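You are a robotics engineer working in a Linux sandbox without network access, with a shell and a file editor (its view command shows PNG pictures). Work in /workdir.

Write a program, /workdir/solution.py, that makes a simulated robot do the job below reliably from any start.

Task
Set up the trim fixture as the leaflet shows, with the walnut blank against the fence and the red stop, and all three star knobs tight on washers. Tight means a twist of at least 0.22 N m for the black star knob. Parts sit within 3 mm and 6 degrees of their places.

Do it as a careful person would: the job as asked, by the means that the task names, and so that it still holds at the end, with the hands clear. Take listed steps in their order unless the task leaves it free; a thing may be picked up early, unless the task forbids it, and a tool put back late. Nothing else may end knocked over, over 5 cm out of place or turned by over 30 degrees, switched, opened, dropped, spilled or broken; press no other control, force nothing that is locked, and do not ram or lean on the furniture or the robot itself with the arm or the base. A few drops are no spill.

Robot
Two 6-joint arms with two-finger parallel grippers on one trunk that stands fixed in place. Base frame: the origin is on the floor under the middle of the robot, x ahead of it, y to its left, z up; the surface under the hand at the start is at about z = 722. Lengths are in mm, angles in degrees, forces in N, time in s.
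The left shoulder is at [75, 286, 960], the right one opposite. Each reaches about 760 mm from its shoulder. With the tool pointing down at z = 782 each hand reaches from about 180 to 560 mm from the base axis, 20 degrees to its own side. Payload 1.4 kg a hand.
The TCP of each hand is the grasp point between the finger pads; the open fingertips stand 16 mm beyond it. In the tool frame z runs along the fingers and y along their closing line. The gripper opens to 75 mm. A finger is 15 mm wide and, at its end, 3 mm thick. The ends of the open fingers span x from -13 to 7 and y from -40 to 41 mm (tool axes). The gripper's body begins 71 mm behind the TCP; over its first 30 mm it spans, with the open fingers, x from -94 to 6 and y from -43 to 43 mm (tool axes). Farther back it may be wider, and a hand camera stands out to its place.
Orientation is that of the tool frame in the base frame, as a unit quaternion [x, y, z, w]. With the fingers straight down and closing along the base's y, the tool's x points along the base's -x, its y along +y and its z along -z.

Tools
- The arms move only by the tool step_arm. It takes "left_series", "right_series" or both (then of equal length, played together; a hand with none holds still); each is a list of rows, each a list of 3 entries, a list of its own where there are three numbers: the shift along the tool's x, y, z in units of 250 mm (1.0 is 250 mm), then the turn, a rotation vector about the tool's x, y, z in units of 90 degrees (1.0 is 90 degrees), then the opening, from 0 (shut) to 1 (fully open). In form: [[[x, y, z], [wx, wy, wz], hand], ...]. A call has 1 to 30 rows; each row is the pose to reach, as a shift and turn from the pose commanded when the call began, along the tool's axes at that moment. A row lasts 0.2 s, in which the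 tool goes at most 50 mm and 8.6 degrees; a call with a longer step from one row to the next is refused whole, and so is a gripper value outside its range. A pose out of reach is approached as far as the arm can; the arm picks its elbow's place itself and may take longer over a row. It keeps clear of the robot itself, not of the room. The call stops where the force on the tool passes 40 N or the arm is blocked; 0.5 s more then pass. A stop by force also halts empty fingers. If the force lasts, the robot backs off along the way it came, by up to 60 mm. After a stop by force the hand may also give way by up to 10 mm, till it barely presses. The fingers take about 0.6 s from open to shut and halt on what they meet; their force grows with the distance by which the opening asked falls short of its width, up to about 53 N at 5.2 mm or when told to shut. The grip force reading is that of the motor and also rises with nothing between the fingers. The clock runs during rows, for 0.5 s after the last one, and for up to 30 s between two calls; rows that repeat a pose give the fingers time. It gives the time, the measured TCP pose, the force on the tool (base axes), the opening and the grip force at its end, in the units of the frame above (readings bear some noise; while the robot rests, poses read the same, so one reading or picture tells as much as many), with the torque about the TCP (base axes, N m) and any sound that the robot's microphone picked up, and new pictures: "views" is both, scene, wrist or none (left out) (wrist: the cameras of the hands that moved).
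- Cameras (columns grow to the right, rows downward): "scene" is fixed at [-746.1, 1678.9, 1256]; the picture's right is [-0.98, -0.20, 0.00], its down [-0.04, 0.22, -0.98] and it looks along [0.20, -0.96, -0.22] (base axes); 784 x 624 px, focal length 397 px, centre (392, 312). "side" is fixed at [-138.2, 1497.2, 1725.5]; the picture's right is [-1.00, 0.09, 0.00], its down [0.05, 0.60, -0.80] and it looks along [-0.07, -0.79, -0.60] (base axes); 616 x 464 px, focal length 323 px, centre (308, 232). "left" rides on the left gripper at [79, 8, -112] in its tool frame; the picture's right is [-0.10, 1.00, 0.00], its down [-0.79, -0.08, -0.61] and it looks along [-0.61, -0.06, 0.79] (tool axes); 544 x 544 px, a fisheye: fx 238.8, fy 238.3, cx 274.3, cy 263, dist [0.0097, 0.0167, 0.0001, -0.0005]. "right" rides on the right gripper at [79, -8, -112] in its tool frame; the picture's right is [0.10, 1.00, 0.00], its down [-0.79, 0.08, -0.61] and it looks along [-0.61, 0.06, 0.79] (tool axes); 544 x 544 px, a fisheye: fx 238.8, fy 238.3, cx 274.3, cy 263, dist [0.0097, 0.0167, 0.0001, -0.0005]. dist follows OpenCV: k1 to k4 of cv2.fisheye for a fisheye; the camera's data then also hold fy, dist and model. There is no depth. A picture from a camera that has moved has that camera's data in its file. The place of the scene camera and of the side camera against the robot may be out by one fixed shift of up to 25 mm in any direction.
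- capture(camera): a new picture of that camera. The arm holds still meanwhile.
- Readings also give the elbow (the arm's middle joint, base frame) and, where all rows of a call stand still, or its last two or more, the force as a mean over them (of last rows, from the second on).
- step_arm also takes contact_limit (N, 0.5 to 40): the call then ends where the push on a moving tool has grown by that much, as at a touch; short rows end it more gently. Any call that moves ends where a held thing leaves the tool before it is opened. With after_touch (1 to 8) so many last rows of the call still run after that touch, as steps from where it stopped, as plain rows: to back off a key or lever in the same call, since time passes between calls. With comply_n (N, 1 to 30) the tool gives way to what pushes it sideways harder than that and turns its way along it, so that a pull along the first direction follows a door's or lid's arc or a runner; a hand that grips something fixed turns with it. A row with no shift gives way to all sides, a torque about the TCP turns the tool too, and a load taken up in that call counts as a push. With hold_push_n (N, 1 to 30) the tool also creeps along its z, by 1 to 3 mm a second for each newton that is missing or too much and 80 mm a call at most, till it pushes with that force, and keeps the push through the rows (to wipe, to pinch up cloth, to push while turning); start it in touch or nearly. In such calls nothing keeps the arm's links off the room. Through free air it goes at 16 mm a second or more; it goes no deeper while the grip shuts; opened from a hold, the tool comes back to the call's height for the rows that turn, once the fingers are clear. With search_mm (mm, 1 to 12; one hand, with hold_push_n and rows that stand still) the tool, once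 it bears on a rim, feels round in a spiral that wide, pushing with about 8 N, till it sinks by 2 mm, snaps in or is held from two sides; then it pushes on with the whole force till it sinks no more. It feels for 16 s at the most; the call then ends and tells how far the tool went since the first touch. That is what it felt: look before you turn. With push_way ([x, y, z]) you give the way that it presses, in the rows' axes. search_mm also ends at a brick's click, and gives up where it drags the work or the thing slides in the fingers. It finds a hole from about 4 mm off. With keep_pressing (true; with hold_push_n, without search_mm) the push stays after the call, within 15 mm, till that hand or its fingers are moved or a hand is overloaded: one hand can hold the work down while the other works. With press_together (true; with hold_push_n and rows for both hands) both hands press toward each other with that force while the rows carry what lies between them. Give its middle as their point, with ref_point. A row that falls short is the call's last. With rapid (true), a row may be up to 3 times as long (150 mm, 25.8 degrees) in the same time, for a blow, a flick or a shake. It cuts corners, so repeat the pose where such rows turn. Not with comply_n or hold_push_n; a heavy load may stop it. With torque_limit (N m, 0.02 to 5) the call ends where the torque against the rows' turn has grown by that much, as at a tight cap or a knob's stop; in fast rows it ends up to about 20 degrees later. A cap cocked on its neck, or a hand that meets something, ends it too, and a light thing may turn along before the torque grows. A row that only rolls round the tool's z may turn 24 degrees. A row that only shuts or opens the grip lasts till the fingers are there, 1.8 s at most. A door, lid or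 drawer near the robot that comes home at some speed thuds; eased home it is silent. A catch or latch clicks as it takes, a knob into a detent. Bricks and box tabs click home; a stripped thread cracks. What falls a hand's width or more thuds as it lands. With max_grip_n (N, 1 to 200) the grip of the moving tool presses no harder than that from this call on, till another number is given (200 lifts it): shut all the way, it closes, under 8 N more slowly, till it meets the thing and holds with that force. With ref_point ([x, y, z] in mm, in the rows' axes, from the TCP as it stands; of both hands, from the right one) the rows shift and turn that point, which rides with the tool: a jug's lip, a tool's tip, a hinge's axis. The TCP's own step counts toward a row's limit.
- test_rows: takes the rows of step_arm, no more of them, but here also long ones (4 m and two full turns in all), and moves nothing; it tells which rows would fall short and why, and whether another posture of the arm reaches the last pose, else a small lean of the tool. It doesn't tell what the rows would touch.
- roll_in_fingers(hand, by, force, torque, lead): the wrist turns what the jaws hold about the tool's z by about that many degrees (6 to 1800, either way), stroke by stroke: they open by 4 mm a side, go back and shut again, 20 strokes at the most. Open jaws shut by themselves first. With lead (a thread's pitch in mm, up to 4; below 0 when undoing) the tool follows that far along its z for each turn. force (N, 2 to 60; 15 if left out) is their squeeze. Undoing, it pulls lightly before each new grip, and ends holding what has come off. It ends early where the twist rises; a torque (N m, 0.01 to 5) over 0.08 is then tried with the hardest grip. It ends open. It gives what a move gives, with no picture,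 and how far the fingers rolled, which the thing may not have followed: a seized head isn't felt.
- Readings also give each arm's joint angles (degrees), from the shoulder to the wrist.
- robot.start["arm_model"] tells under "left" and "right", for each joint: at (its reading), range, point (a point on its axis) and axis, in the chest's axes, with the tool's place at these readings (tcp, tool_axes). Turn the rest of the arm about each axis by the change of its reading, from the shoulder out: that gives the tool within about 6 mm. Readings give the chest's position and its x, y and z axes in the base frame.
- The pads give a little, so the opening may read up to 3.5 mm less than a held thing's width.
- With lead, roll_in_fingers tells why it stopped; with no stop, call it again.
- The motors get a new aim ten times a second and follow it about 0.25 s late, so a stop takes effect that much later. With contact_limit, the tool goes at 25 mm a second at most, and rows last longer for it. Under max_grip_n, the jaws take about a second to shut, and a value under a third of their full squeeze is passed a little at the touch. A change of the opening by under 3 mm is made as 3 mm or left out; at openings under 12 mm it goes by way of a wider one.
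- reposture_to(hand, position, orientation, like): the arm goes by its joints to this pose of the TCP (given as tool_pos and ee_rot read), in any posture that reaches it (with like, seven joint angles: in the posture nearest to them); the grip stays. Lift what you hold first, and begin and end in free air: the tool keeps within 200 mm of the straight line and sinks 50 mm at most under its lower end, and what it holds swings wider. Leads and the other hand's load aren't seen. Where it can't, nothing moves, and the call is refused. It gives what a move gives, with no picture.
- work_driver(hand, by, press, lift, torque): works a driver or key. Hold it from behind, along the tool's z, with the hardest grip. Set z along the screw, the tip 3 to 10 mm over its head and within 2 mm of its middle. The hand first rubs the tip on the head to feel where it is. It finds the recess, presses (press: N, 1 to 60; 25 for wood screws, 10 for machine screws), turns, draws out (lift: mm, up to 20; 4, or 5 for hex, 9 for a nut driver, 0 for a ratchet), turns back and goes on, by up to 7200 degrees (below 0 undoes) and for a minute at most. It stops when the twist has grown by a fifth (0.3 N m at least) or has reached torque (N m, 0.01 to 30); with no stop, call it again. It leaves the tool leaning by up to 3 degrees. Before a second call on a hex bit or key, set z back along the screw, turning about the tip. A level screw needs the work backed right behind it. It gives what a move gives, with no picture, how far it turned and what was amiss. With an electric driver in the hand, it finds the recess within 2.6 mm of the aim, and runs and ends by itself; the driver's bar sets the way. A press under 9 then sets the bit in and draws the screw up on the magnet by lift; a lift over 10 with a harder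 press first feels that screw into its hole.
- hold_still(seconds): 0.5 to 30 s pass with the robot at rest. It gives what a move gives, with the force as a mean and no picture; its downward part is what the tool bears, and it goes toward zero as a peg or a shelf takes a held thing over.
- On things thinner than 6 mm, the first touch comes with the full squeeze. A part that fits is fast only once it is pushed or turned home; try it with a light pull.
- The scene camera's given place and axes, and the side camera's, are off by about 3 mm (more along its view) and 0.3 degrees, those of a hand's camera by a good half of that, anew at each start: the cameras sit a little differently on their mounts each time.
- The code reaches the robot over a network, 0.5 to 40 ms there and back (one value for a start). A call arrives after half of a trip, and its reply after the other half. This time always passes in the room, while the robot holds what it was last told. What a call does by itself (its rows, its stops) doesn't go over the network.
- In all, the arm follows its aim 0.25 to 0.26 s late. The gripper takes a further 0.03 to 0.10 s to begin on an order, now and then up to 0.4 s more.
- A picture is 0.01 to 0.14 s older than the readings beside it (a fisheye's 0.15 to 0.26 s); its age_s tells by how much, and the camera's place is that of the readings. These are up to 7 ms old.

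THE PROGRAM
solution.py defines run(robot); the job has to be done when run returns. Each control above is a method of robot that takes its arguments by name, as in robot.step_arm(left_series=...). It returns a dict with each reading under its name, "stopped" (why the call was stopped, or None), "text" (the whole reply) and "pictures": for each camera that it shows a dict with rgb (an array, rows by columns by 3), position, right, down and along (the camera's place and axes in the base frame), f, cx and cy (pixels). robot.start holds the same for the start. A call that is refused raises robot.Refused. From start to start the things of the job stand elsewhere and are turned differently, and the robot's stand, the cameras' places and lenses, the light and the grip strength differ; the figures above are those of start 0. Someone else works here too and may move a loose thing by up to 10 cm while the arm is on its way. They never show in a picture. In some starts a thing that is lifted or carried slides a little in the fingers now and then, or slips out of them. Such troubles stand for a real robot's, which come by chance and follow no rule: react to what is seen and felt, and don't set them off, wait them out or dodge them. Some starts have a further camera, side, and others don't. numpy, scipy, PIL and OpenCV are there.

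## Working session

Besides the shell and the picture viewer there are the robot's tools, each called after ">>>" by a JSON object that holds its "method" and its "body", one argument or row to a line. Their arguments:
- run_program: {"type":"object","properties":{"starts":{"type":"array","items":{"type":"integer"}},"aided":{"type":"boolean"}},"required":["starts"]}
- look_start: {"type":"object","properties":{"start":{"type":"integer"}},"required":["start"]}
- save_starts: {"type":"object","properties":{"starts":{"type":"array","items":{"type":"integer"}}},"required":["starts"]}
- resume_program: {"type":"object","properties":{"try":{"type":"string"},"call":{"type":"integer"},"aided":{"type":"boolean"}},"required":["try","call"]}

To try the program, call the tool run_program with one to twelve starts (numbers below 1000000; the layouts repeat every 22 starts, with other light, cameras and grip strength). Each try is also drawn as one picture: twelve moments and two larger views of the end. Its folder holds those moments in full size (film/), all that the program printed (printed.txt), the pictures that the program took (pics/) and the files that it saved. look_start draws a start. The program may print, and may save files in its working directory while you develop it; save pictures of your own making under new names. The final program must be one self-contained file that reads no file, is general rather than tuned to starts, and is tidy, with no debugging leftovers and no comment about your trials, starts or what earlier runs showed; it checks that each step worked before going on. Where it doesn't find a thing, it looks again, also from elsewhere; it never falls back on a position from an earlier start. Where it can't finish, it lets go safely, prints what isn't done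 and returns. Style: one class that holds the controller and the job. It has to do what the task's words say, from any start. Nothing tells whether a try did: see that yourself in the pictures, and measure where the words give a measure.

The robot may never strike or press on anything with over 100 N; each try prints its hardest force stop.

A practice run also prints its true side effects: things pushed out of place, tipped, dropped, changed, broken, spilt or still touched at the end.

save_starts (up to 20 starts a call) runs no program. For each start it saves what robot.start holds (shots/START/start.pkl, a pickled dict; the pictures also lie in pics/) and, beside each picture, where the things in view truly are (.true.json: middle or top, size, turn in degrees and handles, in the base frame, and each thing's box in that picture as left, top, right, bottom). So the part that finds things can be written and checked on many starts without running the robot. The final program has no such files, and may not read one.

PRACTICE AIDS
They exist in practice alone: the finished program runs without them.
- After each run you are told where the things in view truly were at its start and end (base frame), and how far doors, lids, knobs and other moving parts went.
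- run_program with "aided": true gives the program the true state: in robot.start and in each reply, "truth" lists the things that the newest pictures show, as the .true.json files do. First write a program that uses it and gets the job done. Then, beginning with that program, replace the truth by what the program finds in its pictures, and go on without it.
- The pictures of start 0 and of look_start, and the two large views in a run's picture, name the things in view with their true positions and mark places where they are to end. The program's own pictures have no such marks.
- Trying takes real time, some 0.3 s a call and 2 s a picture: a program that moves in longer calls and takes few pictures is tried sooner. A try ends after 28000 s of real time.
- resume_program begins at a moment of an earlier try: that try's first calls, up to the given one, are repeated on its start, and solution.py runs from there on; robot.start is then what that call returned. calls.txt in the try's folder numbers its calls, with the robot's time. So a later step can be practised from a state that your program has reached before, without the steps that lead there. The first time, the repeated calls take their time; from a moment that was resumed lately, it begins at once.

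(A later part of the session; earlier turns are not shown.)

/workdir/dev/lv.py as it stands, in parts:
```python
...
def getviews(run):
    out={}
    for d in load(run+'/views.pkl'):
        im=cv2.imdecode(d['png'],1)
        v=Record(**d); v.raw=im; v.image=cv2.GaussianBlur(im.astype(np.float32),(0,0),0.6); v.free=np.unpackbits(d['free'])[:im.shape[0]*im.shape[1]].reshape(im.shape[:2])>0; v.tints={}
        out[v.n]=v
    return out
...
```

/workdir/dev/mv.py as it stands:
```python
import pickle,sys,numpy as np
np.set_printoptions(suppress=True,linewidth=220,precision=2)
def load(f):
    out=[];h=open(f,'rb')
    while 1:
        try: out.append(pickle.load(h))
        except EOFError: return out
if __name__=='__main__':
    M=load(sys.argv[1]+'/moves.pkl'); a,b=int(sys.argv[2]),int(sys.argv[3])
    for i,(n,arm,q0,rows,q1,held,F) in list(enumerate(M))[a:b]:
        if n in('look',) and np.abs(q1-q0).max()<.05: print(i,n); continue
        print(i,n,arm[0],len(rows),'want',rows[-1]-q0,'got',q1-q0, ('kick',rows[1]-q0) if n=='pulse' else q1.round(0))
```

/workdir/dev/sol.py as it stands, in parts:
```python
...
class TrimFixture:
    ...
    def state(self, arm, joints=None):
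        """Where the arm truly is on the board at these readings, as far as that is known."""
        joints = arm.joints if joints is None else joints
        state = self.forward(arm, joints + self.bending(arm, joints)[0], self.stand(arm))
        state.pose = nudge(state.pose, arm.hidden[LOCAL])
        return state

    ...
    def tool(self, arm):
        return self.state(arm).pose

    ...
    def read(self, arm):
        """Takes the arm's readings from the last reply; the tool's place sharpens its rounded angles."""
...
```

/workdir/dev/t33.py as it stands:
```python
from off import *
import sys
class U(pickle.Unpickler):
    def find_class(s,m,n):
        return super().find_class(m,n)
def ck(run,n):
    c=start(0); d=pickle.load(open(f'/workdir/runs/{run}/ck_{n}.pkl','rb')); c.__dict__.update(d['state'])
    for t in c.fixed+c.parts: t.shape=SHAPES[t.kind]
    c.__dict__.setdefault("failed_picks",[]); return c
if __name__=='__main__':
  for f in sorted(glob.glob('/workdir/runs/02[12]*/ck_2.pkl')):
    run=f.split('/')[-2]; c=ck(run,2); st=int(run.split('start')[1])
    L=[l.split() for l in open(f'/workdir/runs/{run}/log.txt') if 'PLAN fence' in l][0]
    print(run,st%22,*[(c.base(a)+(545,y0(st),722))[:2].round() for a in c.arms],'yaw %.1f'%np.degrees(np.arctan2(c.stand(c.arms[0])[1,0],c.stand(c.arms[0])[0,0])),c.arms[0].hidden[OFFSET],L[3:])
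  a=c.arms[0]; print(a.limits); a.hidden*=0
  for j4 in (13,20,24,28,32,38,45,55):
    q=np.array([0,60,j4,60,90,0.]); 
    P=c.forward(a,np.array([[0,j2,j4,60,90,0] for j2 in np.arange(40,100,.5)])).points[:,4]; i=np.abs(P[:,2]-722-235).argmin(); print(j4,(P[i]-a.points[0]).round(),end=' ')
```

```bash
cd /workdir; cat src/62_parts.py src/63_press.py
```

```text
    @staticmethod
    def pose_doubt(part, shift, height, tilt, spin):
        """The covariance of a part's pose; a round part's turn about its own axis can't be seen."""
        doubt = spread(shift, shift, height, tilt, tilt, spin)
        if part.kind in ('pin', 'washer'):
            across = np.eye(3) - 0.999 * np.outer(part.pose[:3, 2], part.pose[:3, 2])
            doubt[3:, 3:] = across @ doubt[3:, 3:] @ across
        return doubt

    def pick(self, part, move):
        arm, grip = move.arm, move.grip
        part.pose = move.start
        arm.opening = min(75.0, move.width + 2 * JAW_ROOM)
        self.go_over(arm, part.pose @ grip, 45)
        self.failed_picks.append(part.pose @ grip)
        self.confirm(part, self.look(arm))
        tool = part.pose @ grip
        self.reach_down(arm, tool)
        self.grip(arm, 0)
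        self.note('gripped', arm.width, between(self.tool(arm), tool))
        if not -4 < arm.width - move.width < 3:
            raise Mishap(f'the jaws missed the {part.kind}')
        self.failed_picks.pop()
        view = self.look(arm)
        arm.origin = part.pose
        self.centre_in_jaws(arm, part, grip)
        self.refine(part, [view], self.pose_doubt(part, 1.0, 0.3, 0.5, 1))
        arm.held, arm.held_width = part, arm.width
        arm.grasp = arm.first_grasp = np.linalg.inv(self.camera(arm)) @ part.pose
        self.rise(arm, 45)

    def confirm(self, part, view):
        """Makes sure that a part still lies where it was seen; each further try at it asks for less."""
        likeness = self.likeness(part, [view], self.refine(part, [view], self.pose_doubt(part, 1.5, 0.3, 0.3, 2)))
        self.note('hover', part.kind, likeness)
        part.tries += 1
        if likeness < LEAST_LIKENESS[part.kind] * 0.72 ** part.tries:
            raise Mishap(f'the {part.kind} is no longer where it was')

    def centre_in_jaws(self, arm, part, grip):
        """Moves a part's pose as shutting jaws move the part: to their middle and square to them."""
        tool, planned = self.tool(arm), part.pose @ grip
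        if part.kind not in ('pin', 'washer'):
            twist = np.degrees(np.arcsin(np.cross(planned[:3, 1], tool[:3, 1])[2]))
            planned = nudge(planned, (0, 0, 0, 0, 0, twist))
        level = unit(tool[:3, 1] * (1, 1, 0))
        planned[:3, 3] += level * ((tool[:3, 3] - planned[:3, 3]) @ tool[:3, 1])
        part.pose = planned @ np.linalg.inv(grip)

    def see_held(self, arm):
        """Looks at the held part again, since it may have slid in the fingers."""
        part = arm.held
        if arm.width < arm.held_width - 5:
            raise Mishap(f'the {part.kind} slipped out of the fingers')
        view = self.look(arm)
        fits = []
        for shift, tilt in ((0.8, 1), (4, 5)):
            part.pose = self.camera(arm) @ arm.first_grasp
            axes = np.kron(np.eye(2), self.tool(arm)[:3, :3])
            doubt = axes @ spread(shift, 0.6, shift, 0.5, tilt, 0.5 + 4 * (part.kind == 'knob')) @ axes.T
            fit = self.refine(part, [view], doubt)
            fits.append((fit.merit if fit else 0, part.pose))
        slid = fits[1][0] > 1.3 * fits[0][0] + 1.5
        part.pose = fits[int(slid)][1]
        arm.grasp = np.linalg.inv(self.camera(arm)) @ part.pose
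        if slid:
            self.note('SLID')
            arm.first_grasp = arm.grasp

    def tool_for(self, arm, pose):
        """The tool's pose that brings the held part to this one."""
        return pose @ np.linalg.inv(arm.held.pose) @ self.tool(arm)

    def let_go(self, arm, room=3):
        arm.held = None
        self.grip(arm, arm.width + 2 * room + 2)

    def line_up(self, arm, entry):
        """Steers the held part, picture by picture, to where the shoulder alone lowers it into its entry."""
        part = arm.held
        spin = FITS[part.kind][2]
        mouth = -Z * np.sign(entry[2, 2]) * np.abs(part.shape.corners[:, 2]).max()

        def miss():
            state, point, target = self.state(arm), carry(part.pose, mouth), carry(entry, mouth)
            fall = np.cross(state.axes[1], point - state.points[1])
            height = point[2] - target[2]
            wanted = height if 2 < height < 7 else 4.5
            return np.r_[target + fall / fall[2] * wanted - point, between(part.pose, entry)[3:]], point, height

        def within(error, slack):
            return (max(np.hypot(*error[:2]), abs(error[5]) * spin, np.hypot(*error[3:5]) / 3) < slack
                    and abs(error[2]) < 0.1)

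        for attempt in range(8):
            self.see_held(arm)
            self.note('line', attempt, *miss()[::2])
            if within(miss()[0], 0.45 + 0.06 * attempt):
                break
            for _ in range(4):
                self.pulse(arm, *miss()[:2], spin, 0.25)
                if within(miss()[0], 0.4):
                    break
        if not within(miss()[0] * (1, 1, 0, 1, 1, 1), 3):
            raise Mishap(f'the {part.kind} could not be lined up')
        return miss()[2]

    def lower(self, arm, gap, goal):
        """Lowers the tool softly: over the gap by the shoulder alone, which never strays, then straight."""
        start, lead = arm.joints, SHOULDER * FRICTION * self.stickiness(arm, arm.joints)
        step = SHOULDER * gap / -self.state(arm).jacobian[2, 1]
        rows = [start + lead + step * share for share in (0, 0.3, 0.6, 0.85, 1, 1)]
        end = self.inverse(arm, goal, start)[0]
        rows += self.rows_along(arm, [start + step, end], 4)
        self.play(arm, rows + [rows[-1]] * 2 + [end])

    def enter(self, arm, seat):
        """Brings the held part onto its pins or studs or into its hole, as far as the hand is to take it.

        A part that has to lean is let go as soon as the play of its holes is used up.
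        """
        part = arm.held
        lift, release, _ = FITS[part.kind]
        entry = raised(seat, lift)
        release = max(release, lift - 7 - HOLE_PLAY / (np.hypot(*seat[:2, 2]) + 1e-3))
        self.note('lean', np.degrees(np.hypot(*seat[:2, 2])), release)
        self.approach(arm, entry)
        if self.inverse(arm, self.tool_for(arm, raised(seat, release)))[1] < 0:
            raise Mishap(f'the {part.kind} sits too badly in the fingers')
        for attempt in range(9):
            shift = turn(attempt * 137 * Z) @ X * 0.9 * max(0, attempt - 1) ** 0.5
            height = self.line_up(arm, frame(shift) @ entry)
            self.lower(arm, height + 2.5, self.tool_for(arm, raised(entry, max(-9, release - lift - 1))))
            if part.pose[2, 3] < entry[2, 3] - 3:
                self.sink(arm, raised(seat, release))
            self.see_held(arm)
            self.note('entered', between(entry, part.pose), arm.force)
            if part.pose[2, 3] < entry[2, 3] - min(8, lift - release - 2):
                return
            if part.shape.radius < 50:
                self.learn_height(arm, entry[2, 3] - 0.4)
            self.rise(arm, entry[2, 3] + 5.5 - part.pose[2, 3], 4)
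        raise Mishap(f'the {part.kind} would not go on')

    def approach(self, arm, pose):
        self.go_over(arm, self.tool_for(arm, pose), 22)
        self.see_held(arm)
        self.slide(arm, self.tool_for(arm, raised(pose, 6)))

    def learn_height(self, arm, height):
        """A touch tells how high a small part is, and so how far along the line of sight it sits."""
        part, camera = arm.held, self.camera(arm)
        sight = unit(part.pose[:3, 3] - camera[:3, 3])
        miss = height - part.pose[2, 3]
        part.pose = frame(sight * np.clip((miss - np.clip(miss, -0.5, 0.5)) / min(sight[2], -0.4), -6, 6)) @ part.pose
        arm.grasp = arm.first_grasp = np.linalg.inv(camera) @ part.pose

    def sink(self, arm, goal):
        """Takes the held part straight down to a pose, a little at a time, as long as it follows."""
        part = arm.held
        for _ in range(6):
            left = part.pose[2, 3] - goal[2, 3]
            if left < 1.5:
                break
            self.slide(arm, self.tool_for(arm, raised(goal, max(0, left - 10))), 4)
            self.note('sunk', between(goal, part.pose), arm.force)
            if part.pose[2, 3] - goal[2, 3] > left - 1:
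                break

    def put_down(self, arm, pose):
        part = arm.held
        self.approach(arm, pose)
        self.settle(arm, self.tool_for(arm, raised(pose, 6)), 1.5, 3)
        self.lower(arm, part.pose[2, 3] - pose[2, 3], self.tool_for(arm, raised(pose, -3)))
        self.see_held(arm)
        self.note('put', between(pose, part.pose), arm.force)
        self.let_go(arm)
        part.pose = frame((*part.pose[:2, 3], pose[2, 3]), turn(between(pose, part.pose)[5] * Z) @ pose[:3, :3])
        self.rise(arm, 45)

    def set_aside(self, arm, pose):
        """Leaves the held part in a resting place, which for a pin may be a hole."""
        holes = [hole for hole in HOLDERS['pin'] if np.linalg.norm((hole - pose)[:3, 3]) < 8]
        if arm.held.kind == 'pin' and holes:
            upright = turn(np.degrees(np.cross(pose[:3, 2], Z)) * np.sign(pose[2, 2])) @ pose[:3, :3]
            self.enter(arm, frame(holes[0][:3, 3], upright))
            self.let_go(arm)
            self.rise(arm, 45)
        else:
            self.put_down(arm, pose)

    def reach_down(self, arm, tool, accuracy=1.2):
        self.settle(arm, raised(tool, self.tool(arm)[2, 3] - tool[2, 3]), 2, 6)
        self.slide(arm, raised(tool, 1))
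        self.settle(arm, tool, accuracy, accuracy)

    def note(self, *words):
        pass

    # Pressing and dragging

    def easiest(self, paths, opening, costs=0.0, without=(), spare=0):
        """The arm and the one of these paths of tool poses that go together best, if any do."""
        grounds = [self.relief(margin + spare // 2, without) + spare for margin in (2, 6)]
        worst = np.zeros((2, len(paths)))
        for arm, cost in zip(self.arms, worst):
            for tools in np.swapaxes(paths, 0, 1):
                left = np.isfinite(cost)
                cost[left] = np.maximum(cost[left], self.reach_cost(arm, tools[left], np.full(left.sum(), opening), grounds))
        arm, path = np.unravel_index((worst + costs).argmin(), worst.shape)
        cost = (worst + costs)[arm, path]
        return Record(arm=self.arms[arm], path=paths[path], cost=cost) if np.isfinite(cost) else None

    def push_to_stop(self, blank):
        """Nudges the blank by its free end, with the side of the shut fingers, until it meets the stop."""
        stop = next(part for part in self.parts if part.kind == 'stop')
        face = stop.pose[:3, 0] * np.sign(stop.pose[1, 0])
        meeting = stop.pose[1, 3] + (22 - (blank.pose - stop.pose)[0, 3] * face[0]) / face[1]
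        tail = blank.pose[:3, 3] + 110 * blank.pose[:3, 0] * np.sign(blank.pose[1, 0])
        goal = min(meeting, SEATS['blank'][0][1, 3] - 110) + 220
        rotations = turn(-np.arange(0, 46, 5)[:, None] * Y) @ DOWN
        tips = np.array([(tail[0] - 2, y, PLATE_TOP + 10) for y in (tail[1] + 11, goal)])
        way = self.easiest(frame(tips - 16 * rotations[:, None, :, 2], rotations[:, None]), 0, without=[blank])
        if not way:
            raise Mishap('neither hand can push the blank')
        arm = way.arm
        arm.opening = 0.0
        self.go_over(arm, way.path[0], 35)
        self.refine(blank, [self.look(arm)], self.pose_doubt(blank, 1.5, 0.3, 0.3, 1))
        self.reach_down(arm, way.path[0], 1.5)
        if tail[1] > goal + 3:
            self.slide(arm, frame(8 * Y) @ way.path[1], 4)
        aim = tips[1] + 5 * Y
        for _ in range(6):
            for _ in range(8):
                tip = carry(self.tool(arm), 16 * Z)
                if tip[1] < aim[1] + 0.3:
                    break
                self.pulse(arm, np.r_[0, max(-2, aim[1] - tip[1]), np.zeros(4)], tip, 0.1, 0.3, 0.1)
            blank.pose = frame(min(0, tip[1] - 3.5 - tail[1]) * Y) @ blank.pose
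            self.pulse(arm, np.r_[0, 5.5, np.zeros(4)], tip, 0.1, 0.3, 0.1)
            self.refine(blank, [self.look(arm)], self.pose_doubt(blank, 1.5, 0.3, 0.3, 1))
            tail = blank.pose[:3, 3] + 110 * blank.pose[:3, 0] * np.sign(blank.pose[1, 0])
            self.note('pushed', tip, aim[1], tail, goal)
            if tail[1] < goal + 0.6:
                break
            aim[1] = tip[1] - np.clip(tail[1] - goal - 0.3, 0.5, 1.3)
        self.rise(arm, 45)

    def squeeze_to_fence(self, blank):
        """Shuts the jaws lightly over both fence and blank, which slides the blank up to the fence."""
        grips = self.grips('fence')
        across = min(PIN_HOLES[0][0] - 6, blank.pose[0, 3] + 25)
        middle = frame((across, blank.pose[1, 3], PLATE_TOP + 16), turn(90 * Z))
        way = self.easiest(middle @ grips.poses[:, None], 75, grips.costs)
        if not way:
            raise Mishap('neither hand can span the fence and the blank')
        arm = way.arm
        arm.opening = 75.0
        self.go_over(arm, way.path[0], 40)
        self.look(arm)
        self.reach_down(arm, way.path[0], 2)
        self.grip(arm, 0, 12)
        self.note('squeezed', arm.width)
        self.let_go(arm)
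        self.rise(arm, 45)
        return arm

    def way_to_press(self, part, shift, spot_costs):
        """How a hand best sets the tip of its shut fingers on a part's top and moves it by a shift."""
        up = np.eye(3)[np.abs(part.pose[2, :3]).argmax()]
        up = up * np.sign(part.pose[2, :3] @ up)
        spots = np.array([point for _, _, point, _ in GRIPS[part.kind]]) * (1 - np.abs(up))
        spots = carry(part.pose, spots + up * (part.shape.corners @ up).max())
        spots -= unit(shift) * 7 * (part.kind in ('stop', 'featherboard'))
        yaws, leans, rolls = (grid.reshape(-1, 1) for grid in np.meshgrid(
            np.arange(-60, 61, 20), np.arange(0, 56, 5), np.arange(-60, 61, 30)))
        rotations = turn(yaws * Z) @ turn(-leans * Y) @ turn(rolls * Z) @ DOWN
        end, left, right, _, thickness = FINGER[0]
        corners = carry(frame(rotation=rotations), extruded(oblong(left, right, -thickness, thickness), end, end))
        lowest = corners[..., 2:] < corners[..., 2:].min(1, keepdims=True) + 0.01
        tips = (corners * lowest).sum(1) / lowest.sum(1)
        steps = np.linspace(0, 1, 2 + int(np.linalg.norm(shift) / 12))[:, None] * shift
        paths = frame((spots[:, None] - tips)[:, :, None] + steps, rotations[:, None]).reshape(-1, len(steps), 4, 4)
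        return self.easiest(paths, 0, np.repeat(spot_costs(spots), len(rotations)), [part], 7 * shift.any())

    def press(self, part, way, force=8):
        """Bears on a part with the fingertips along a path, by aiming the soft joints so far beyond it."""
        arm, start, end = way.arm, way.path[0], way.path[-1]
        arm.opening = 0.0
        self.go_over(arm, start, 30)
        self.confirm(part, self.look(arm))
        self.reach_down(arm, raised(start, 1), 2)
        push = force * (0.4 * unit((end - start)[:3, 3]) - Z)
        first = self.inverse(arm, start, arm.joints)[0]
        rows = np.array([first] * 4 + self.rows_along(arm, [first, *self.line(arm, end, start)], 4))
        states = self.state(arm, rows)
        lead = self.torques(states, carry(states.pose, (0, 0, 16)), push) / STIFFNESS
        rows += lead * np.minimum(1, np.arange(1, len(rows) + 1) / 4)[:, None]
        self.play(arm, [*rows, rows[-1], rows[-1]])
        self.note('pressed', between(end, self.tool(arm)), arm.force)
        self.play(arm, [arm.joints] * 2)
        self.rise(arm, 45)
        part.pose = frame((end - start)[:3, 3]) @ part.pose

    def way_to_drag(self, part):
        """How to draw a part that lies too awkwardly for the jaws to a better place close by."""
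        grips, equals = self.grips(part.kind), frame(rotation=EQUAL_TURNS[part.kind])
        ground, *grounds = (self.relief(margin, [part]) for margin in (0, 2, 6))
        body = self.body(part)
        body = carry(part.pose, body - 1.5 * np.sign(body))
        level = self.height_at(ground, body).max()
        bases = np.array([self.base(arm)[:2] for arm in self.arms])
        choices = []
        for direction in circle(1, count=16):
            shifts = np.arange(5, 111, 5)[:, None] * np.r_[direction, 0]
            blocked = self.height_at(ground, body + shifts[:, None]).max(1) > level + 2
            for shift in shifts[:max(0, np.argmax(np.r_[blocked, True]) - 1)][:2:-6]:
                pose = frame(shift) @ part.pose
                before, after = (np.linalg.norm(bases - at[:2, 3], axis=1).min() for at in (part.pose, pose))
                if after < max(before - 8, 450):
                    cost = (self.station(pose @ equals, grips, grounds).cost + grips.costs).min()
                    step_down = self.height_at(ground, pose[:3, 3]) < level - 2
                    choices.append((min(cost, 12) + max(after, 450) / 30 + 3 * step_down, shift))

        def awkwardness(spots):
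            overhang = self.height_at(ground, spots) < level - 2
            return 2 * overhang + (np.linalg.norm((spots - part.pose[:3, 3])[:, :2], axis=1) / 45) ** 2

        ways = (self.way_to_press(part, shift, awkwardness) for _, shift in sorted(choices, key=lambda pair: pair[0]))
        return next(filter(None, ways), None)
```

```bash
cd /workdir; cat src/65_knob.py src/70_job.py src/90_run.py; cat build.py dev/e6.py dev/lg.sh
```

```text
    # Knobs

    def swing(self, arm, tool, axis, start, end, speed):
        poses = swung(tool, axis, np.linspace(start * Z, end * Z, 2 + int(abs(end - start) / 12))[1:])
        joints, room = self.inverse(arm, poses)
        self.follow(arm, (joints[room >= 0] if room.max() >= 0 else [arm.joints], speed))

    def start_thread(self, arm, seat):
        """Gives the knob that has just dropped over its stud a first turn before the hand leaves it."""
        knob = arm.held
        tool = self.tool_for(arm, frame((*seat[:2, 3], knob.pose[2, 3] - 1), seat[:3, :3]))
        self.swing(arm, tool, seat[:3, 3], 0, -60, 30)
        self.let_go(arm, 8)
        knob.pose = raised(seat, FITS['knob'][1])

    def way_to_screw(self, knob):
        """The arm, the grip on the knob's flats and the widest swing with which it can be turned."""
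        grips = self.grips('knob')
        tools = frame(knob.pose[:3, 3]) @ grips.poses
        usable = (grips.widths < 37) & (tools[:, 2, 2] < -0.75) & (tools[:, 1, 1] > 0)
        ways = []
        for sweep in (120, 60):
            angles = np.arange(-30, 151, 15)[:, None] - np.linspace(0, sweep, 5)
            paths = swung(tools[usable, None, None], knob.pose[:3, 3], angles[..., None] * Z).reshape(-1, 5, 4, 4)
            way = self.easiest(paths, 54, np.repeat(grips.costs[usable], len(angles)) + 3 * (sweep < 120), [knob])
            if way:
                way.sweep = sweep
                ways.append(way)
        if not ways:
            raise Mishap('neither hand can turn the knob')
        return min(ways, key=lambda way: way.cost)

    def screw_down(self, knob, seat):
        """Turns a knob stroke by stroke, in small steps near its seat, until its twist shows it tight."""
        way = self.way_to_screw(knob)
        arm, axis = way.arm, seat[:3, 3]
        grip = frame(-knob.pose[2, 3] * Z) @ way.path[0]
        facing = np.degrees(np.arctan2(-grip[0, 1], grip[1, 1]))
        self.note('screw', arm.name, way.sweep, way.cost, facing, np.degrees(np.arccos(-grip[2, 2])))
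        arm.opening = 54.0
        self.go_over(arm, way.path[0], 30)
        angle, unseen, stalled = None, np.inf, 0
        for _ in range(60):
            if unseen > 3 or knob.pose[2, 3] < seat[2, 3] + 1.6:
                expected = knob.pose[2, 3]
                self.see_knob(knob, seat, self.look(arm))
                stalled += unseen < 5 and knob.pose[2, 3] > expected + 0.8
                unseen = 0
            tool = raised(grip, knob.pose[2, 3])
            start = (np.degrees(np.arctan2(knob.pose[1, 0], knob.pose[0, 0])) - facing + 52) % 60 - 52
            if angle is None:
                self.reach_down(arm, swung(tool, axis, start * Z), 1.5)
            else:
                self.swing(arm, tool, axis, angle, start, 50)
                self.settle(arm, swung(tool, axis, start * Z), 2, 2)
            self.grip(arm, 0, 30)
            if not 31 < arm.width < 42:
                raise Mishap('the jaws missed the knob')
            careful = stalled or knob.pose[2, 3] < seat[2, 3] + 1.1
            steps = np.linspace(start, -way.sweep, 2 + int((start + way.sweep) / (11 if careful else 125)))
            for before, angle in zip(steps, steps[1:]):
                self.swing(arm, tool, axis, before, angle, 40)
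                twist = self.reply[arm.name + '_torque'][2]
                if twist > TIGHT:
                    break
            self.note('stroke', start, angle, knob.pose[2, 3], arm.width, twist, arm.force)
            self.grip(arm, 54)
            knob.pose = raised(swung(knob.pose, axis, (angle - start) * Z), (angle - start) / 360 * PITCH)
            unseen += 1
            if twist > TIGHT and careful:
                self.rise(arm, 45)
                return arm
            if twist > TIGHT:
                unseen, stalled = np.inf, stalled + 1
            if stalled > 3:
                break
        raise Mishap('the knob does not come tight')

    def see_knob(self, knob, seat, view):
        """Measures how high a knob stands on its stud and how it is turned."""
        start, fits = knob.pose, []
        for angle in (0, -20, 20):
            knob.pose = swung(start, seat[:3, 3], angle * Z)
            fit = self.refine(knob, [view], self.pose_doubt(knob, 0.3, 1.2, 0.3, 6))
            fits.append((self.likeness(knob, [view], fit), knob.pose))
        likeness, pose = max(fits, key=lambda pair: pair[0])
        self.note('knob', likeness, between(start, pose))
        knob.pose = frame((*seat[:2, 3], pose[2, 3]), turn(np.degrees(np.arctan2(pose[1, 0], pose[0, 0])) * Z))

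    # The job

    def survey(self):
        """Finds the board, lets both arms learn their errors from it, and finds the parts."""
        for arm in self.arms:
            arm.stand, arm.hidden, arm.doubt = frame(), np.zeros(36), HIDDEN_ERROR.copy()
        board = self.find_board([self.snap(arm) for arm in self.arms])
        for arm in self.arms:
            arm.stand = np.linalg.inv(board)
        views = []
        for arm in self.arms:
            for x, y, distance, lean, swing in ((0, 100, 400, 30, 0), (0, 280, 300, 20, 25), (0, 280, 260, 30, -35),
                                                (40, 0, 260, 30, 20), (-40, 120, 230, 0, -45)):
                views.append(self.look_at(arm, (x, y * arm.side, BOARD_TOP), distance, lean, swing * arm.side))
        views = [view for view in views if view and view.located]
        if any(sum(view.arm is arm for view in views) < 3 for arm in self.arms):
            raise Mishap('the board was not found')
        self.parts = []
        for kind, count in COUNTS.items():
            self.parts += self.find(kind, views, count)
        self.note('survey', [(part.kind[:2], round(part.likeness, 2)) for part in self.parts])

    def take(self, part, goal, resting_places=(), direct=True):
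        """Picks a part up for its next carry, after drawing it within easy reach if need be."""
        for drags in range(5):
            move = self.plan(part, goal, resting_places, direct)
            self.note('PLAN', part.kind, *((move.arm.name, move.cost, move.strain, move.station) if move else ()))
            if move and move.strain < 5 + 2 * drags:
                break
            way = self.way_to_drag(part) if drags < 4 and part.kind not in ('pin', 'washer') else None
            if not way:
                break
            self.note('DRAG', way.arm.name, way.cost, way.path[0][:3, 3], way.path[-1][:3, 3], way.path[0][:3, 2])
            self.press(part, way)
            part = self.fetch(part.kind, part.pose)
        if not move:
            part.tries += 1
            raise Mishap(f'neither hand can take the {part.kind}')
        self.pick(part, move)
        return move

    def make_handy(self, kind):
        """Brings a part to the front if the fence, once set, would keep the hands from it."""
        goal = raised(SEATS[kind][0], FITS[kind][1])
        part = self.fetch(kind, goal)
        self.fixed.append(self.new_thing('fence', SEATS['fence'][0]))
        move = self.plan(part, goal)
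        self.fixed.pop()
        if not move or move.strain > 4:
            move = self.take(part, goal, direct=False)
            self.set_aside(move.arm, move.end)

    def fit(self, kind, seat):
        """Brings a part of this kind to its seat, by way of resting places if need be."""
        hardest = FITS[kind][0 if kind in LEANS else 1]
        goal = BESIDE_FENCE @ seat if kind == 'blank' else raised(seat, hardest)
        holes = [hole for hole in PIN_SEATS if kind == 'pin' and hole is not seat
                 and all(np.linalg.norm((part.pose - hole)[:2, 3]) > 20 for part in self.parts)]
        near = goal
        for _ in range(6):
            move = self.take(self.fetch(kind, near), goal, holes)
            arm, part, near, holes = move.arm, move.arm.held, move.end, ()
            if move.station == 1:
                break
            self.set_aside(arm, move.end)
            part.tries = 0
        else:
            raise Mishap(f'the {kind} does not come within reach of its seat')
        seat = frame(seat[:3, 3], move.end[:3, :3].round(9 if kind in ROUND else 0))
        if kind == 'blank':
            self.put_down(arm, move.end)
            self.push_to_stop(part)
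            arm = self.squeeze_to_fence(part)
        else:
            self.enter(arm, raised(move.end, -hardest))
            if kind == 'knob':
                self.start_thread(arm, seat)
                seat = part.pose
            else:
                self.let_go(arm)
            self.rise(arm, 45)
        self.check_seat(part, seat, [self.look(arm)])
        part.placed = True
        return part

    def misfit(self, part, seat, views):
        """How far the pictures show a part off its seat, in mm or like degrees; infinite if it isn't there."""
        fits = []
        for height in np.arange(0, FITS[part.kind][0] + 1, 4):
            part.pose = raised(seat, height)
            slack = 2.5 if part.kind == 'blank' else 0.6
            fit = self.refine(part, views, self.pose_doubt(part, slack, 1.6, 1.5, 2 + 10 * (part.kind == 'knob')))
            fits.append((self.likeness(part, views, fit) * (1 if height else 1.15), part.pose))
        likeness, part.pose = max(fits, key=lambda pair: pair[0])
        error = between(seat, part.pose)
        self.note('SEAT', part.kind, likeness, error)
        if likeness < LEAST_LIKENESS[part.kind]:
            return np.inf
        return max(np.linalg.norm(error[:3]), np.abs(error[3:5 if part.kind in ROUND else 6]).max() / 2)

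    def check_seat(self, part, seat, views):
        """Makes sure that a part is home, and presses it down if it has stuck on the way."""
        if self.misfit(part, seat, views) < 2:
            return
        for force in (8, 16, None):
            misfit = self.misfit(part, seat, self.close_views(seat[:3, 3]))
            if misfit < 2.6:
                return
            stuck = misfit < np.inf and part.pose[2, 3] > seat[2, 3] + 1.5 and part.kind not in ROUND[1:]
            way = self.way_to_press(part, 0 * Z, lambda spots: -spots[:, 2]) if stuck and force else None
            if not way:
                break
            self.press(part, way, force)
        raise Mishap(f'the {part.kind} is not on its seat')

    def tighten(self, knob, seat):
        arm = self.screw_down(knob, seat)
        self.check_seat(knob, frame(seat[:3, 3], knob.pose[:3, :3]), [self.look(arm)])

    def recover(self):
        """Puts back what a hand still holds after a mishap, takes the hands up and renews their aims."""
        for arm in self.arms:
            if arm.held and arm.width > arm.held_width - 5:
                self.rise(arm, 35)
                self.set_aside(arm, arm.origin)
            if arm.held or arm.opening == 0:
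                self.let_go(arm)
            if self.tool(arm)[2, 3] < 70:
                self.rise(arm, 45)
            self.take_aim(arm, arm.joints)

    def attempt(self, step, *arguments):
        """Does a step, and after a mishap does it again."""
        for _ in range(7):
            try:
                self.recover()
                return step(*arguments)
            except (Mishap, self.robot.Refused, ValueError) as mishap:
                print(f'Trying again, since {mishap}.')
                self.note('MISHAP', mishap)
        raise Mishap('it went wrong too often')

    def work(self):
        steps = [(kind, seat) for kind in SEATS for seat in SEATS[kind]]
        try:
            self.attempt(self.survey)
            self.attempt(self.make_handy, 'stop')
            while steps:
                kind, seat = steps[0]
                self.mark('%d' % (12 - len(steps)))
                part = self.attempt(self.fit, kind, seat)
                if kind == 'knob':
                    self.attempt(self.tighten, part, seat)
                steps.pop(0)
            print('The trim fixture is set up.')
        except Mishap as mishap:
            print(f'Gave up, since {mishap}. Not done: {", ".join(kind for kind, _ in steps)}.')
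        for arm in self.arms:
            try:
                self.attempt(self.park, arm)
            except Mishap:
                print(f'The {arm.name} hand could not be taken clear.')

    def mark(self, name):
        pass



def run(robot):
    TrimFixture(robot).work()
import glob,sys
s=''.join(open(f).read() for f in sorted(glob.glob('/workdir/src/*.py')))
open('/workdir/dev/sol.py','w').write(s)
if len(sys.argv)>1 and sys.argv[1]!='final':
    s+="\n\nimport sys as _sys; _sys.path.insert(0,'/workdir/dev')\n"+open('/workdir/dev/harness.py').read()+open('/workdir/dev/%s.py'%sys.argv[1]).read()
if len(sys.argv)>1: open('/workdir/solution.py','w').write(s)
compile(s,'solution.py','exec')
def run(robot):
    c=Dev(robot)
    try: c.work()
    except Exception: c.note(traceback.format_exc()); print(traceback.format_exc()[-200:])
    c.note('END t=%.0f real=%.0f cpu=%.0f'%(c.reply['time'],time.time()-c.t0,time.process_time()))
#!/bin/bash
# lg.sh run from to width : compact log
awk -v a=${2:-0} -v b=${3:-99999} '$1+0>=a && $1+0<=b' /workdir/runs/$1/log.txt | grep -v " view \| refine \|File\|^    \| sunk " | awk '/ line /{n++; last=$0; next} {if(n){print last; n=0} print}' | sed "s/  */ /g; s/\[ /[/g; s/np.float64//g; s/'TRUE', //; s/\.0,/,/g; s/\.0\]/]/g; s/, {})/)/" | cut -c1-${4:-130}
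```

```bash
cd /workdir; cat dev/harness.py; for r in 025_start278 025_start306; do echo == $r; grep -n "pushed\|squeezed\|SEAT blank\|put " runs/$r/log.txt | tail -12 | cut -c1-260; done
```

```text
import pickle, time, json, glob, os, traceback
np.set_printoptions(suppress=True,linewidth=220,precision=1)
NAMES={'brass dowel pin':'pin','beech fence bar':'fence','red stop block':'stop','walnut edging blank':'blank','yellow featherboard':'featherboard','thick steel washer':'washer','black star knob':'knob'}
class Proxy:
    def __init__(s,r): s._r=r; s.n=0; s.start=r.start; s.Refused=r.Refused; s.truth={}
    def __getattr__(s,k):
        f=getattr(s._r,k)
        def g(**kw):
            s.n+=1; r=f(**kw)
            if isinstance(r,dict) and r.get('truth'): s.truth=r['truth']
            return r
        return g
def _y0(st): return {5:40,13:40,7:90,15:90,9:190,19:190,6:240,17:240}.get(st%22,140)
class Dev(TrimFixture):
    def __init__(s,robot,ckpt=None):
        s.st=int(os.path.basename(os.getcwd()).split('start')[1].split('_')[0]) if 'start' in os.getcwd() else -1
        s.f=open('log.txt','w',buffering=1); s.vf=open('views.pkl','wb'); s.mf=open('moves.pkl','wb'); s.t0=time.time(); s.nv=0
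        if ckpt:
            d=pickle.load(open(ckpt,'rb')); s.__dict__.update(d['state']); s.robot=Proxy(robot); s.robot.n=d['n']; s.reply=robot.start; s.hand_clouds={}
            for t in s.fixed+s.parts: t.shape=SHAPES[t.kind]
        else: super().__init__(Proxy(robot))
    def note(s,*w):
        if w[0]=='MISHAP' and not isinstance(w[1],Mishap): print(traceback.format_exc(),file=s.f)
        print('%d'%s.robot.n,*[np.round(x,2) if isinstance(x,(float,np.floating)) else x for x in w],file=s.f)
    def mark(s,name):
        st={k:v for k,v in s.__dict__.items() if k not in('robot','f','vf','mf','reply','hand_clouds','t0','nv')}
        pickle.dump(dict(state=st,n=s.robot.n),open('ck_%s.pkl'%name,'wb')); s.note('== CKPT',name,'t=%.0f real=%.0f cpu=%.0f'%(s.reply['time'],time.time()-s.t0,time.process_time()))
    def locate(s,view):
        before=view.pose; fit=super().locate(view); view.n=s.nv; s.nv+=1
        s.note('  view',view.n,view.arm.name[0],'%d/%d'%(fit.merit,fit.count) if fit else None,between(before,view.pose))
        a=view.arm
        pickle.dump(dict(n=view.n,call=s.robot.n,arm=a.name,png=cv2.imencode('.png',s.reply['pictures'][a.name]['rgb'])[1],pose=view.pose,before=before,tool=s.tool(a),joints=a.joints,width=a.width,free=np.packbits(view.free),lens=view.lens,focal=view.focal,centre=view.centre,parts=[(t.kind,(view.pose@a.grasp if a.held is t else t.pose),t.placed,a.held is t) for t in s.parts],truth=s.robot.truth),s.vf); s.vf.flush()
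        return fit
    def refine(s,part,views,doubt):
        before=part.pose; fit=super().refine(part,views,doubt)
        s.note('  refine',part.kind,'%d/%d'%(fit.merit,fit.count) if fit else None,between(before,part.pose),'at',part.pose[:3,3]); return fit
    def play(s,arm,rows,**o):
        q0=arm.joints; super().play(arm,rows,**o)
        pickle.dump((_sys._getframe(1).f_code.co_name,arm.name,q0,np.array(rows),arm.joints,arm.held.kind if arm.held else None,arm.force),s.mf); s.mf.flush()
    def true_parts(s):
        th={}
        for f in glob.glob(f'/workdir/shots/{s.st%22}/pics/*.true.json'):
            for t in json.load(open(f))['things']:
                if t['name'] in NAMES: th[(t['name'],tuple(t['centre']))]=t
        s.parts=[s.new_thing(NAMES[t['name']],frame(np.array(t['centre'])-(545,_y0(s.st),722)+(0,0,.5*('washer' in t['name'])),turn(t['yaw']*Z)@turn((t['tilt'] if t['tilt']>20 else 0)*X))) for t in th.values()]
    def told(s,tag=''):
        a=[a for a in s.arms if a.held]
        s.note(tag,*[(x.held.pose[:3,3],between(frame(),x.held.pose)[3:].round(1).tolist() if 0 else x.held.pose[:3,2]*57.3,'F',x.force,'w',x.width) for x in a],[l for l in s.reply['text'].split('\n') if 'sound' in l or 'hear' in l])
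def tk(c,near,kind='knob'):
    """truth nearest to a place (world)"""
    T=c.robot.truth
    if not T: return None
    L=T if isinstance(T,list) else [t for v in T.values() for t in (v['things'] if isinstance(v,dict) else v)]
    L=[t for t in L if NAMES.get(t['name'])==kind]
    if not L: return None
    o=np.array([545,_y0(c.st),722]); t=min(L,key=lambda t:np.linalg.norm(t['centre']-o-near))
    return 'TRUE',(t['centre']-o).tolist(),t['yaw'],t['tilt'],{k:v for k,v in t.items() if k not in('name','centre','size','yaw','tilt','box','foot_top_z')}
def sounds(c): return [l for l in c.reply['text'].split('\n') if 'sound' in l or 'hear' in l or 'click' in l or 'crack' in l]

def _misfit(s,part,seat,views):
    r=TrimFixture.misfit(s,part,seat,views); s.note('   seat-truth',len(views),part.pose[:3,3],tk(s,seat[:3,3],part.kind)); return r
Dev.misfit=_misfit
def _confirm(s,part,view):
    try: TrimFixture.confirm(s,part,view)
    finally: s.note('   hover-truth',part.pose[:3,3],tk(s,part.pose[:3,3],part.kind))
Dev.confirm=_confirm
== 025_start278
661:173 put [-4.3  0.8  0.8 -0.2  1.1 -0.2] [-0.9 -0.2  3.8]
786:239 put [-1.3  1.4 -0.2  0.3  0.3  0.5] [ 1.1  0.1 -1.2]
935:305 put [ 2.4 -2.2  1.6 -0.6 -0.6  0.1] [-0.3  0.1  1.2]
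1089:367 put [ 0.  -0.1  0.8 -0.6 -0.2  0.2] [-2.1  0.9  0.9]
1094:379 pushed [-22.5 134.3  39.1] 134.49 [-20.2 132.2  38.5] 129.49
1097:385 pushed [-22.2 132.7  39.1] 132.97 [-20.4 129.   38.6] 129.49
1099:390 squeezed 41.6
1102:393 SEAT blank 0.45 [ 1.1  0.9 -0.4  0.1  0.  -0.2]
1497:566 put [-3.3  1.3 -0.2  0.5  1.1 -0.3] [-2.1  0.   1.9]
2078:803 put [-0.6 -0.7 -0.1  0.4  0.2 -1.8] [ 0.5 -0.5  2.2]
== 025_start306
549:73 put [ 0.1  0.   0.8  0.  -0.1 -0. ] [1.2 0.1 2.6]
1216:473 put [ 0.4  2.3  3.2 -0.3  0.4 -0. ] [ 0.1 -0.3  1. ]
1221:488 pushed [-23.2 134.7  37.7] 134.8 [-16.  129.4  38.5] 129.8
1223:495 squeezed 41.9
1226:498 SEAT blank 0.71 [-0.3  2.7  0.  -0.  -0.   0. ]
1231:502 SEAT blank 0.74 [-0.6  2.   0.8  0.  -1.2  0.1]
```

```bash
cd /workdir; for r in runs/02[2-5]_start*; do echo -n "$(basename $r) "; grep -h "SEAT blank" $r/log.txt | tail -1 | sed "s/  */ /g; s/np.float64//g" | cut -c1-200; done
```

```text
022_start242 246 SEAT blank 0.74 [-0.2 -0.6 0.6 -0.5 0. 0.1]
022_start243 244 SEAT blank 0.61 [-0.6 0.4 0.2 -0.2 -0.1 0. ]
022_start244 293 SEAT blank 0.65 [-0.8 0.4 0.4 -0.6 0. 0.2]
022_start245 298 SEAT blank 0.62 [ 0.2 -0.6 0.5 -0.7 0.1 0.1]
022_start247 322 SEAT blank 0.67 [-0.5 -1.6 0.8 -0.5 0. 0.4]
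022_start250 267 SEAT blank 0.75 [ 0.9 -1.7 0.2 -0.2 0. -0. ]
022_start251 254 SEAT blank 0.7 [-0.1 -0.3 0. -0.4 0. 0.1]
022_start253 250 SEAT blank 0.67 [-0.2 0.3 0. 0. -0. -0. ]
022_start254 231 SEAT blank 0.61 [-0.5 0.3 0.9 -1.1 -0.1 0.2]
022_start256 1373 SEAT blank 0.62 [ 1.8 0.2 -0.1 0. 0.1 -0. ]
022_start259 022_start260 240 SEAT blank 0.56 [-0.6 0.4 0.2 -0.2 -0.1 0.1]
023_start259 024_start269 303 SEAT blank 0.67 [ 0.8 0.8 0.3 -0.1 0.1 0.1]
024_start270 237 SEAT blank 0.63 [-0.6 0.1 0.1 -0.1 -0.1 -0. ]
024_start271 024_start272 265 SEAT blank 0.7 [ 0. -0. 0.4 -0.5 0. 0.1]
024_start274 278 SEAT blank 0.63 [-0.5 0.4 -0.2 -0.5 -0. 0. ]
024_start277 303 SEAT blank 0.7 [ 0.2 0.4 0.3 -0.4 0. 0. ]
024_start278 024_start279 299 SEAT blank 0.71 [-0.4 0.9 -0.4 -0.5 -0. 0. ]
024_start280 268 SEAT blank 0.67 [ 0.1 0.4 0. -0.1 0. 0.2]
024_start281 255 SEAT blank 0.64 [-0.1 0.1 0.1 -0.1 -0. 0. ]
024_start283 250 SEAT blank 0.67 [-0.4 1.2 0.6 -0.7 -0. 0.1]
024_start285 284 SEAT blank 0.62 [-0.6 0.7 0. -0.5 -0. 0.1]
025_start271 350 SEAT blank 0.76 [-0.3 -0.7 0.2 -0. -0.1 0.1]
025_start278 393 SEAT blank 0.45 [ 1.1 0.9 -0.4 0.1 0. -0.2]
025_start286 263 SEAT blank 0.7 [-0.1 -0.4 0.2 0.1 0. -0.3]
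025_start287 257 SEAT blank 0.66 [-0.6 0.5 -0. 0.1 -0.1 -0. ]
025_start288 301 SEAT blank 0.72 [-0.4 1.6 0.4 -0.7 0. -0.1]
025_start289 266 SEAT blank 0.77 [-0.9 0.8 0.8 0.2 -1.2 0.1]
025_start295 025_start297 288 SEAT blank 0.78 [-0.4 0.6 0.1 -0.1 -0. 0.1]
025_start298 278 SEAT blank 0.64 [ 0.6 -0.8 -0.4 -0.4 0. -0.2]
025_start300 468 SEAT blank 0.71 [-0.1 1.2 -0.2 -0.2 -0. 0.1]
025_start305 263 SEAT blank 0.66 [-0.3 0.1 -0.3 -0.1 -0. 0.1]
025_start306 502 SEAT blank 0.74 [-0.6 2. 0.8 0. -1.2 0.1]
```

```bash
cd /workdir; sed -n 1089,1106p runs/025_start278/log.txt | sed "s/  */ /g; s/np.float64//g" | cut -c1-200; echo; sed -n 1214,1236p runs/025_start306/log.txt | sed "s/  */ /g; s/np.float64//g"| cut -c1-200; ls runs/025_start278; cat dev/mw.py
```

```text
367 put [ 0. -0.1 0.8 -0.6 -0.2 0.2] [-2.1 0.9 0.9]
371 view 95 l 157/329 [ 0.4 -1. -0. 0.1 -0.2 -0.2]
371 refine blank 89/169 [ 1.1 2. -0.2 -0.2 -0.4 0.8] at [-18.1 30.6 38.7]
379 view 96 l 145/279 [0.3 0.3 0. 0. 0.1 0. ]
379 refine blank 73/124 [ 0.5 -0.5 -0.1 0.1 -0.1 0.3] at [-17.6 22.3 38.5]
379 pushed [-22.5 134.3 39.1] 134.49 [-20.2 132.2 38.5] 129.49
385 view 97 l 148/284 [ 0.2 -0.2 0.2 -0. -0. -0. ]
385 refine blank 63/107 [ 0.1 -0.3 -0. 0.1 -0. 0.1] at [-17.5 19. 38.5]
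385 pushed [-22.2 132.7 39.1] 132.97 [-20.4 129. 38.6] 129.49
388 view 98 l 91/243 [-2.9 -0. -0.9 -0.1 0. 0. ]
390 squeezed 41.6
393 view 99 l 143/242 [-7.8 4.3 -1.8 -0.1 -0.2 -0.1]
393 refine blank 40/50 [ 1.1 0.9 -0.4 0.1 0. -0.2] at [-7.2 20.7 38.5]
393 SEAT blank 0.45 [ 1.1 0.9 -0.4 0.1 0. -0.2]
393 seat-truth 1 [-7.2 20.7 38.5] ('TRUE', [-8.0, 22.0, 39.0], -90.0, 0, {})
393 == CKPT 5 t=787 real=1543 cpu=80
399 view 100 l 45/194 [ -9.4 -15.9 -3.1 0.8 -0. 0.8]
401 view 101 l 59/92 [16.1 9.5 0.6 -0.1 -0.1 -0.3]

473 refine blank 48/86 [-0.3 0.2 -0.4 -0.2 0.3 -0.2] at [-18.9 31.1 42.1]
473 refine blank 35/57 [-0.2 0.4 -2. 0.3 -0. -0.1] at [-18.8 31.3 40.5]
473 put [ 0.4 2.3 3.2 -0.3 0.4 -0. ] [ 0.1 -0.3 1. ]
477 view 130 l 130/311 [ 0. 0.1 -0.1 -0. -0.1 0. ]
477 refine blank 103/167 [ 1.6 -1.3 -0.3 -0.1 -0.2 0. ] at [-17.3 29.8 38.6]
488 view 131 l 129/210 [-0.2 -0.1 0.2 -0. 0.1 -0. ]
488 refine blank 81/119 [ 1.4 -0.5 0.1 -0.1 -0. 0. ] at [-15.9 19.4 38.7]
488 pushed [-23.2 134.7 37.7] 134.8 [-16. 129.4 38.5] 129.8
491 view 132 l 155/231 [ 0.4 0.4 0.1 0. 0.1 -0.1]
495 squeezed 41.9
498 view 133 l 185/240 [-0.1 -0.2 0. 0.1 -0. -0. ]
498 refine blank 51/58 [-0.3 2.7 0. -0. -0. 0. ] at [-8.6 22.5 38.9]
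498 SEAT blank 0.71 [-0.3 2.7 0. -0. -0. 0. ]
498 seat-truth 1 [-8.6 22.5 38.9] ('TRUE', [-9.0, 22.0, 39.0], 90.0, 0, {})
500 view 134 l 203/299 [-0.5 0.8 0.8 0.1 -0.2 0.2]
502 view 135 l 159/261 [-0.4 -0.1 -0.1 0. -0. 0. ]
502 refine blank 280/375 [-0.6 2. 0.8 0. -1.2 0.1] at [-8.9 21.8 39.7]
502 SEAT blank 0.74 [-0.6 2. 0.8 0. -1.2 0.1]
502 seat-truth 2 [-8.9 21.8 39.7] ('TRUE', [-9.0, 22.0, 39.0], 90.0, 0, {})
502 == CKPT 5 t=887 real=1842 cpu=99
508 view 136 l 68/144 [ 0.1 0.8 0.2 -0.1 0.1 0.1]
510 view 137 l 53/85 [ 0.1 -0.1 -0. -0. -0. 0. ]
510 refine featherboard 70/308 [ 3.3 3.2 0. -0.7 0.1 5.9] at [ 8.6 412.1 8. ]
calls.txt
ck_0.pkl
ck_1.pkl
ck_10.pkl
ck_11.pkl
ck_2.pkl
ck_3.pkl
ck_4.pkl
ck_5.pkl
ck_6.pkl
ck_7.pkl
ck_8.pkl
ck_9.pkl
film
film.png
log.txt
moves.pkl
pics
printed.txt
solution.py
views.pkl
from t33 import *
from lv import getviews
from mv import load
run,n,k=sys.argv[1],int(sys.argv[2]),int(sys.argv[3])
V=getviews('/workdir/runs/'+run); v=V[n]; c=ck(run,max(int(f.split('_')[-1][:-4]) for f in glob.glob('/workdir/runs/%s/ck_*.pkl'%run))); a=c.arms[v.arm=='right']
M=load('/workdir/runs/%s/moves.pkl'%run)
i=[i for i,x in enumerate(M) if np.abs(x[2]-v.joints).max()<.02]
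T=v.tool@np.linalg.inv(c.state(a,v.joints).pose); print(v.tool[:3,3],'z',v.tool[:3,2],'y',v.tool[:3,1])
np.set_printoptions(precision=1)
for x in M[i[0]:i[0]+k]: print(x[0],len(x[3]),'want',x[3][-1]-x[2],'got',x[4]-x[2],'q',x[4].round(0),'F',x[6],(T@c.state(a,x[4]).pose)[:3,3])
```

```bash
cd /workdir/dev; export OMP_NUM_THREADS=1 OPENBLAS_NUM_THREADS=1; cat t33.py | head -30; cat > t42.py <<'E'
from t33 import *
from lv import getviews
from mv import load
import re
np.set_printoptions(precision=1)
for d in sorted(glob.glob('/workdir/runs/02[245]_start*')):
    run=d.split('/')[-1]; L=open(d+'/log.txt').read().split('\n')
    ks=[i for i,l in enumerate(L) if ' squeezed ' in l]
    if not ks: continue
    k=ks[-1]
    vn=[int(l.split()[2]) for l in L[:k] if ' view ' in l][-1]
    before=[l for l in L[:k] if 'refine blank' in l][-1].split('at')[-1]
    after=[l for l in L[k:] if 'seat-truth' in l][0]
    V=getviews(d); v=V[vn]; c=ck(run,4); a=c.arms[v.arm=='right']
    M=load(d+'/moves.pkl')
    i=[i for i,x in enumerate(M) if np.abs(x[2]-v.joints).max()<.02][0]
    T=v.tool@np.linalg.inv(c.state(a,v.joints).pose)
    j=i
    while np.abs(M[j][4]-V[vn+1].joints).max()>.02: j+=1
    P=lambda q:(T@c.state(a,q).pose)
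    p0,p1,p2=P(M[j-1][4]),P(M[j][2]),P(M[j][4])
    print(run[9:],v.arm[0],'pre',p0[:3,3],'z',p0[:3,2].round(2),'y',p0[:3,1].round(2),'grip d',p1[:3,3]-p0[:3,3],'rise d',p2[:3,3]-p1[:3,3],'|',re.sub(' +',' ',before),re.sub(' +',' ',after.split('seat-truth')[1])[2:55].replace("('TRUE', ",''))
E
python3 t42.py
```

```text
from off import *
import sys
class U(pickle.Unpickler):
    def find_class(s,m,n):
        return super().find_class(m,n)
def ck(run,n):
    c=start(0); d=pickle.load(open(f'/workdir/runs/{run}/ck_{n}.pkl','rb')); c.__dict__.update(d['state'])
    for t in c.fixed+c.parts: t.shape=SHAPES[t.kind]
    c.__dict__.setdefault("failed_picks",[]); return c
if __name__=='__main__':
  for f in sorted(glob.glob('/workdir/runs/02[12]*/ck_2.pkl')):
    run=f.split('/')[-2]; c=ck(run,2); st=int(run.split('start')[1])
    L=[l.split() for l in open(f'/workdir/runs/{run}/log.txt') if 'PLAN fence' in l][0]
    print(run,st%22,*[(c.base(a)+(545,y0(st),722))[:2].round() for a in c.arms],'yaw %.1f'%np.degrees(np.arctan2(c.stand(c.arms[0])[1,0],c.stand(c.arms[0])[0,0])),c.arms[0].hidden[OFFSET],L[3:])
  a=c.arms[0]; print(a.limits); a.hidden*=0
  for j4 in (13,20,24,28,32,38,45,55):
    q=np.array([0,60,j4,60,90,0.]); 
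    P=c.forward(a,np.array([[0,j2,j4,60,90,0] for j2 in np.arange(40,100,.5)])).points[:,4]; i=np.abs(P[:,2]-722-235).argmin(); print(j4,(P[i]-a.points[0]).round(),end=' ')
242 l pre [ 6.6 17.7 51.6] z [ 0.  -0.2 -1. ] y [-1. -0. -0.] grip d [ 0. -0. -0.] rise d [-2.9 -0.  40.5] |  [-17.3 19.6 38.5]  [-8.5 19.2 39.5] [-8.0, 19.0, 39.0], 90.0, 
243 l pre [ 7.6 22.8 51.1] z [ 0.  -0.3 -1. ] y [1. 0. 0.] grip d [-0.6  0.5 -1.5] rise d [-2.9  0.7 37.9] |  [-15.4 19.8 38.6]  [-8.9 20.2 39.1] [-9.0, 20.0, 39.0], -90.0,Traceback (most recent call last):
  File "/workdir/dev/t42.py", line 19, in <module>
    while np.abs(M[j][4]-V[vn+1].joints).max()>.02: j+=1
                 ~^^^
IndexError: list index out of range
```

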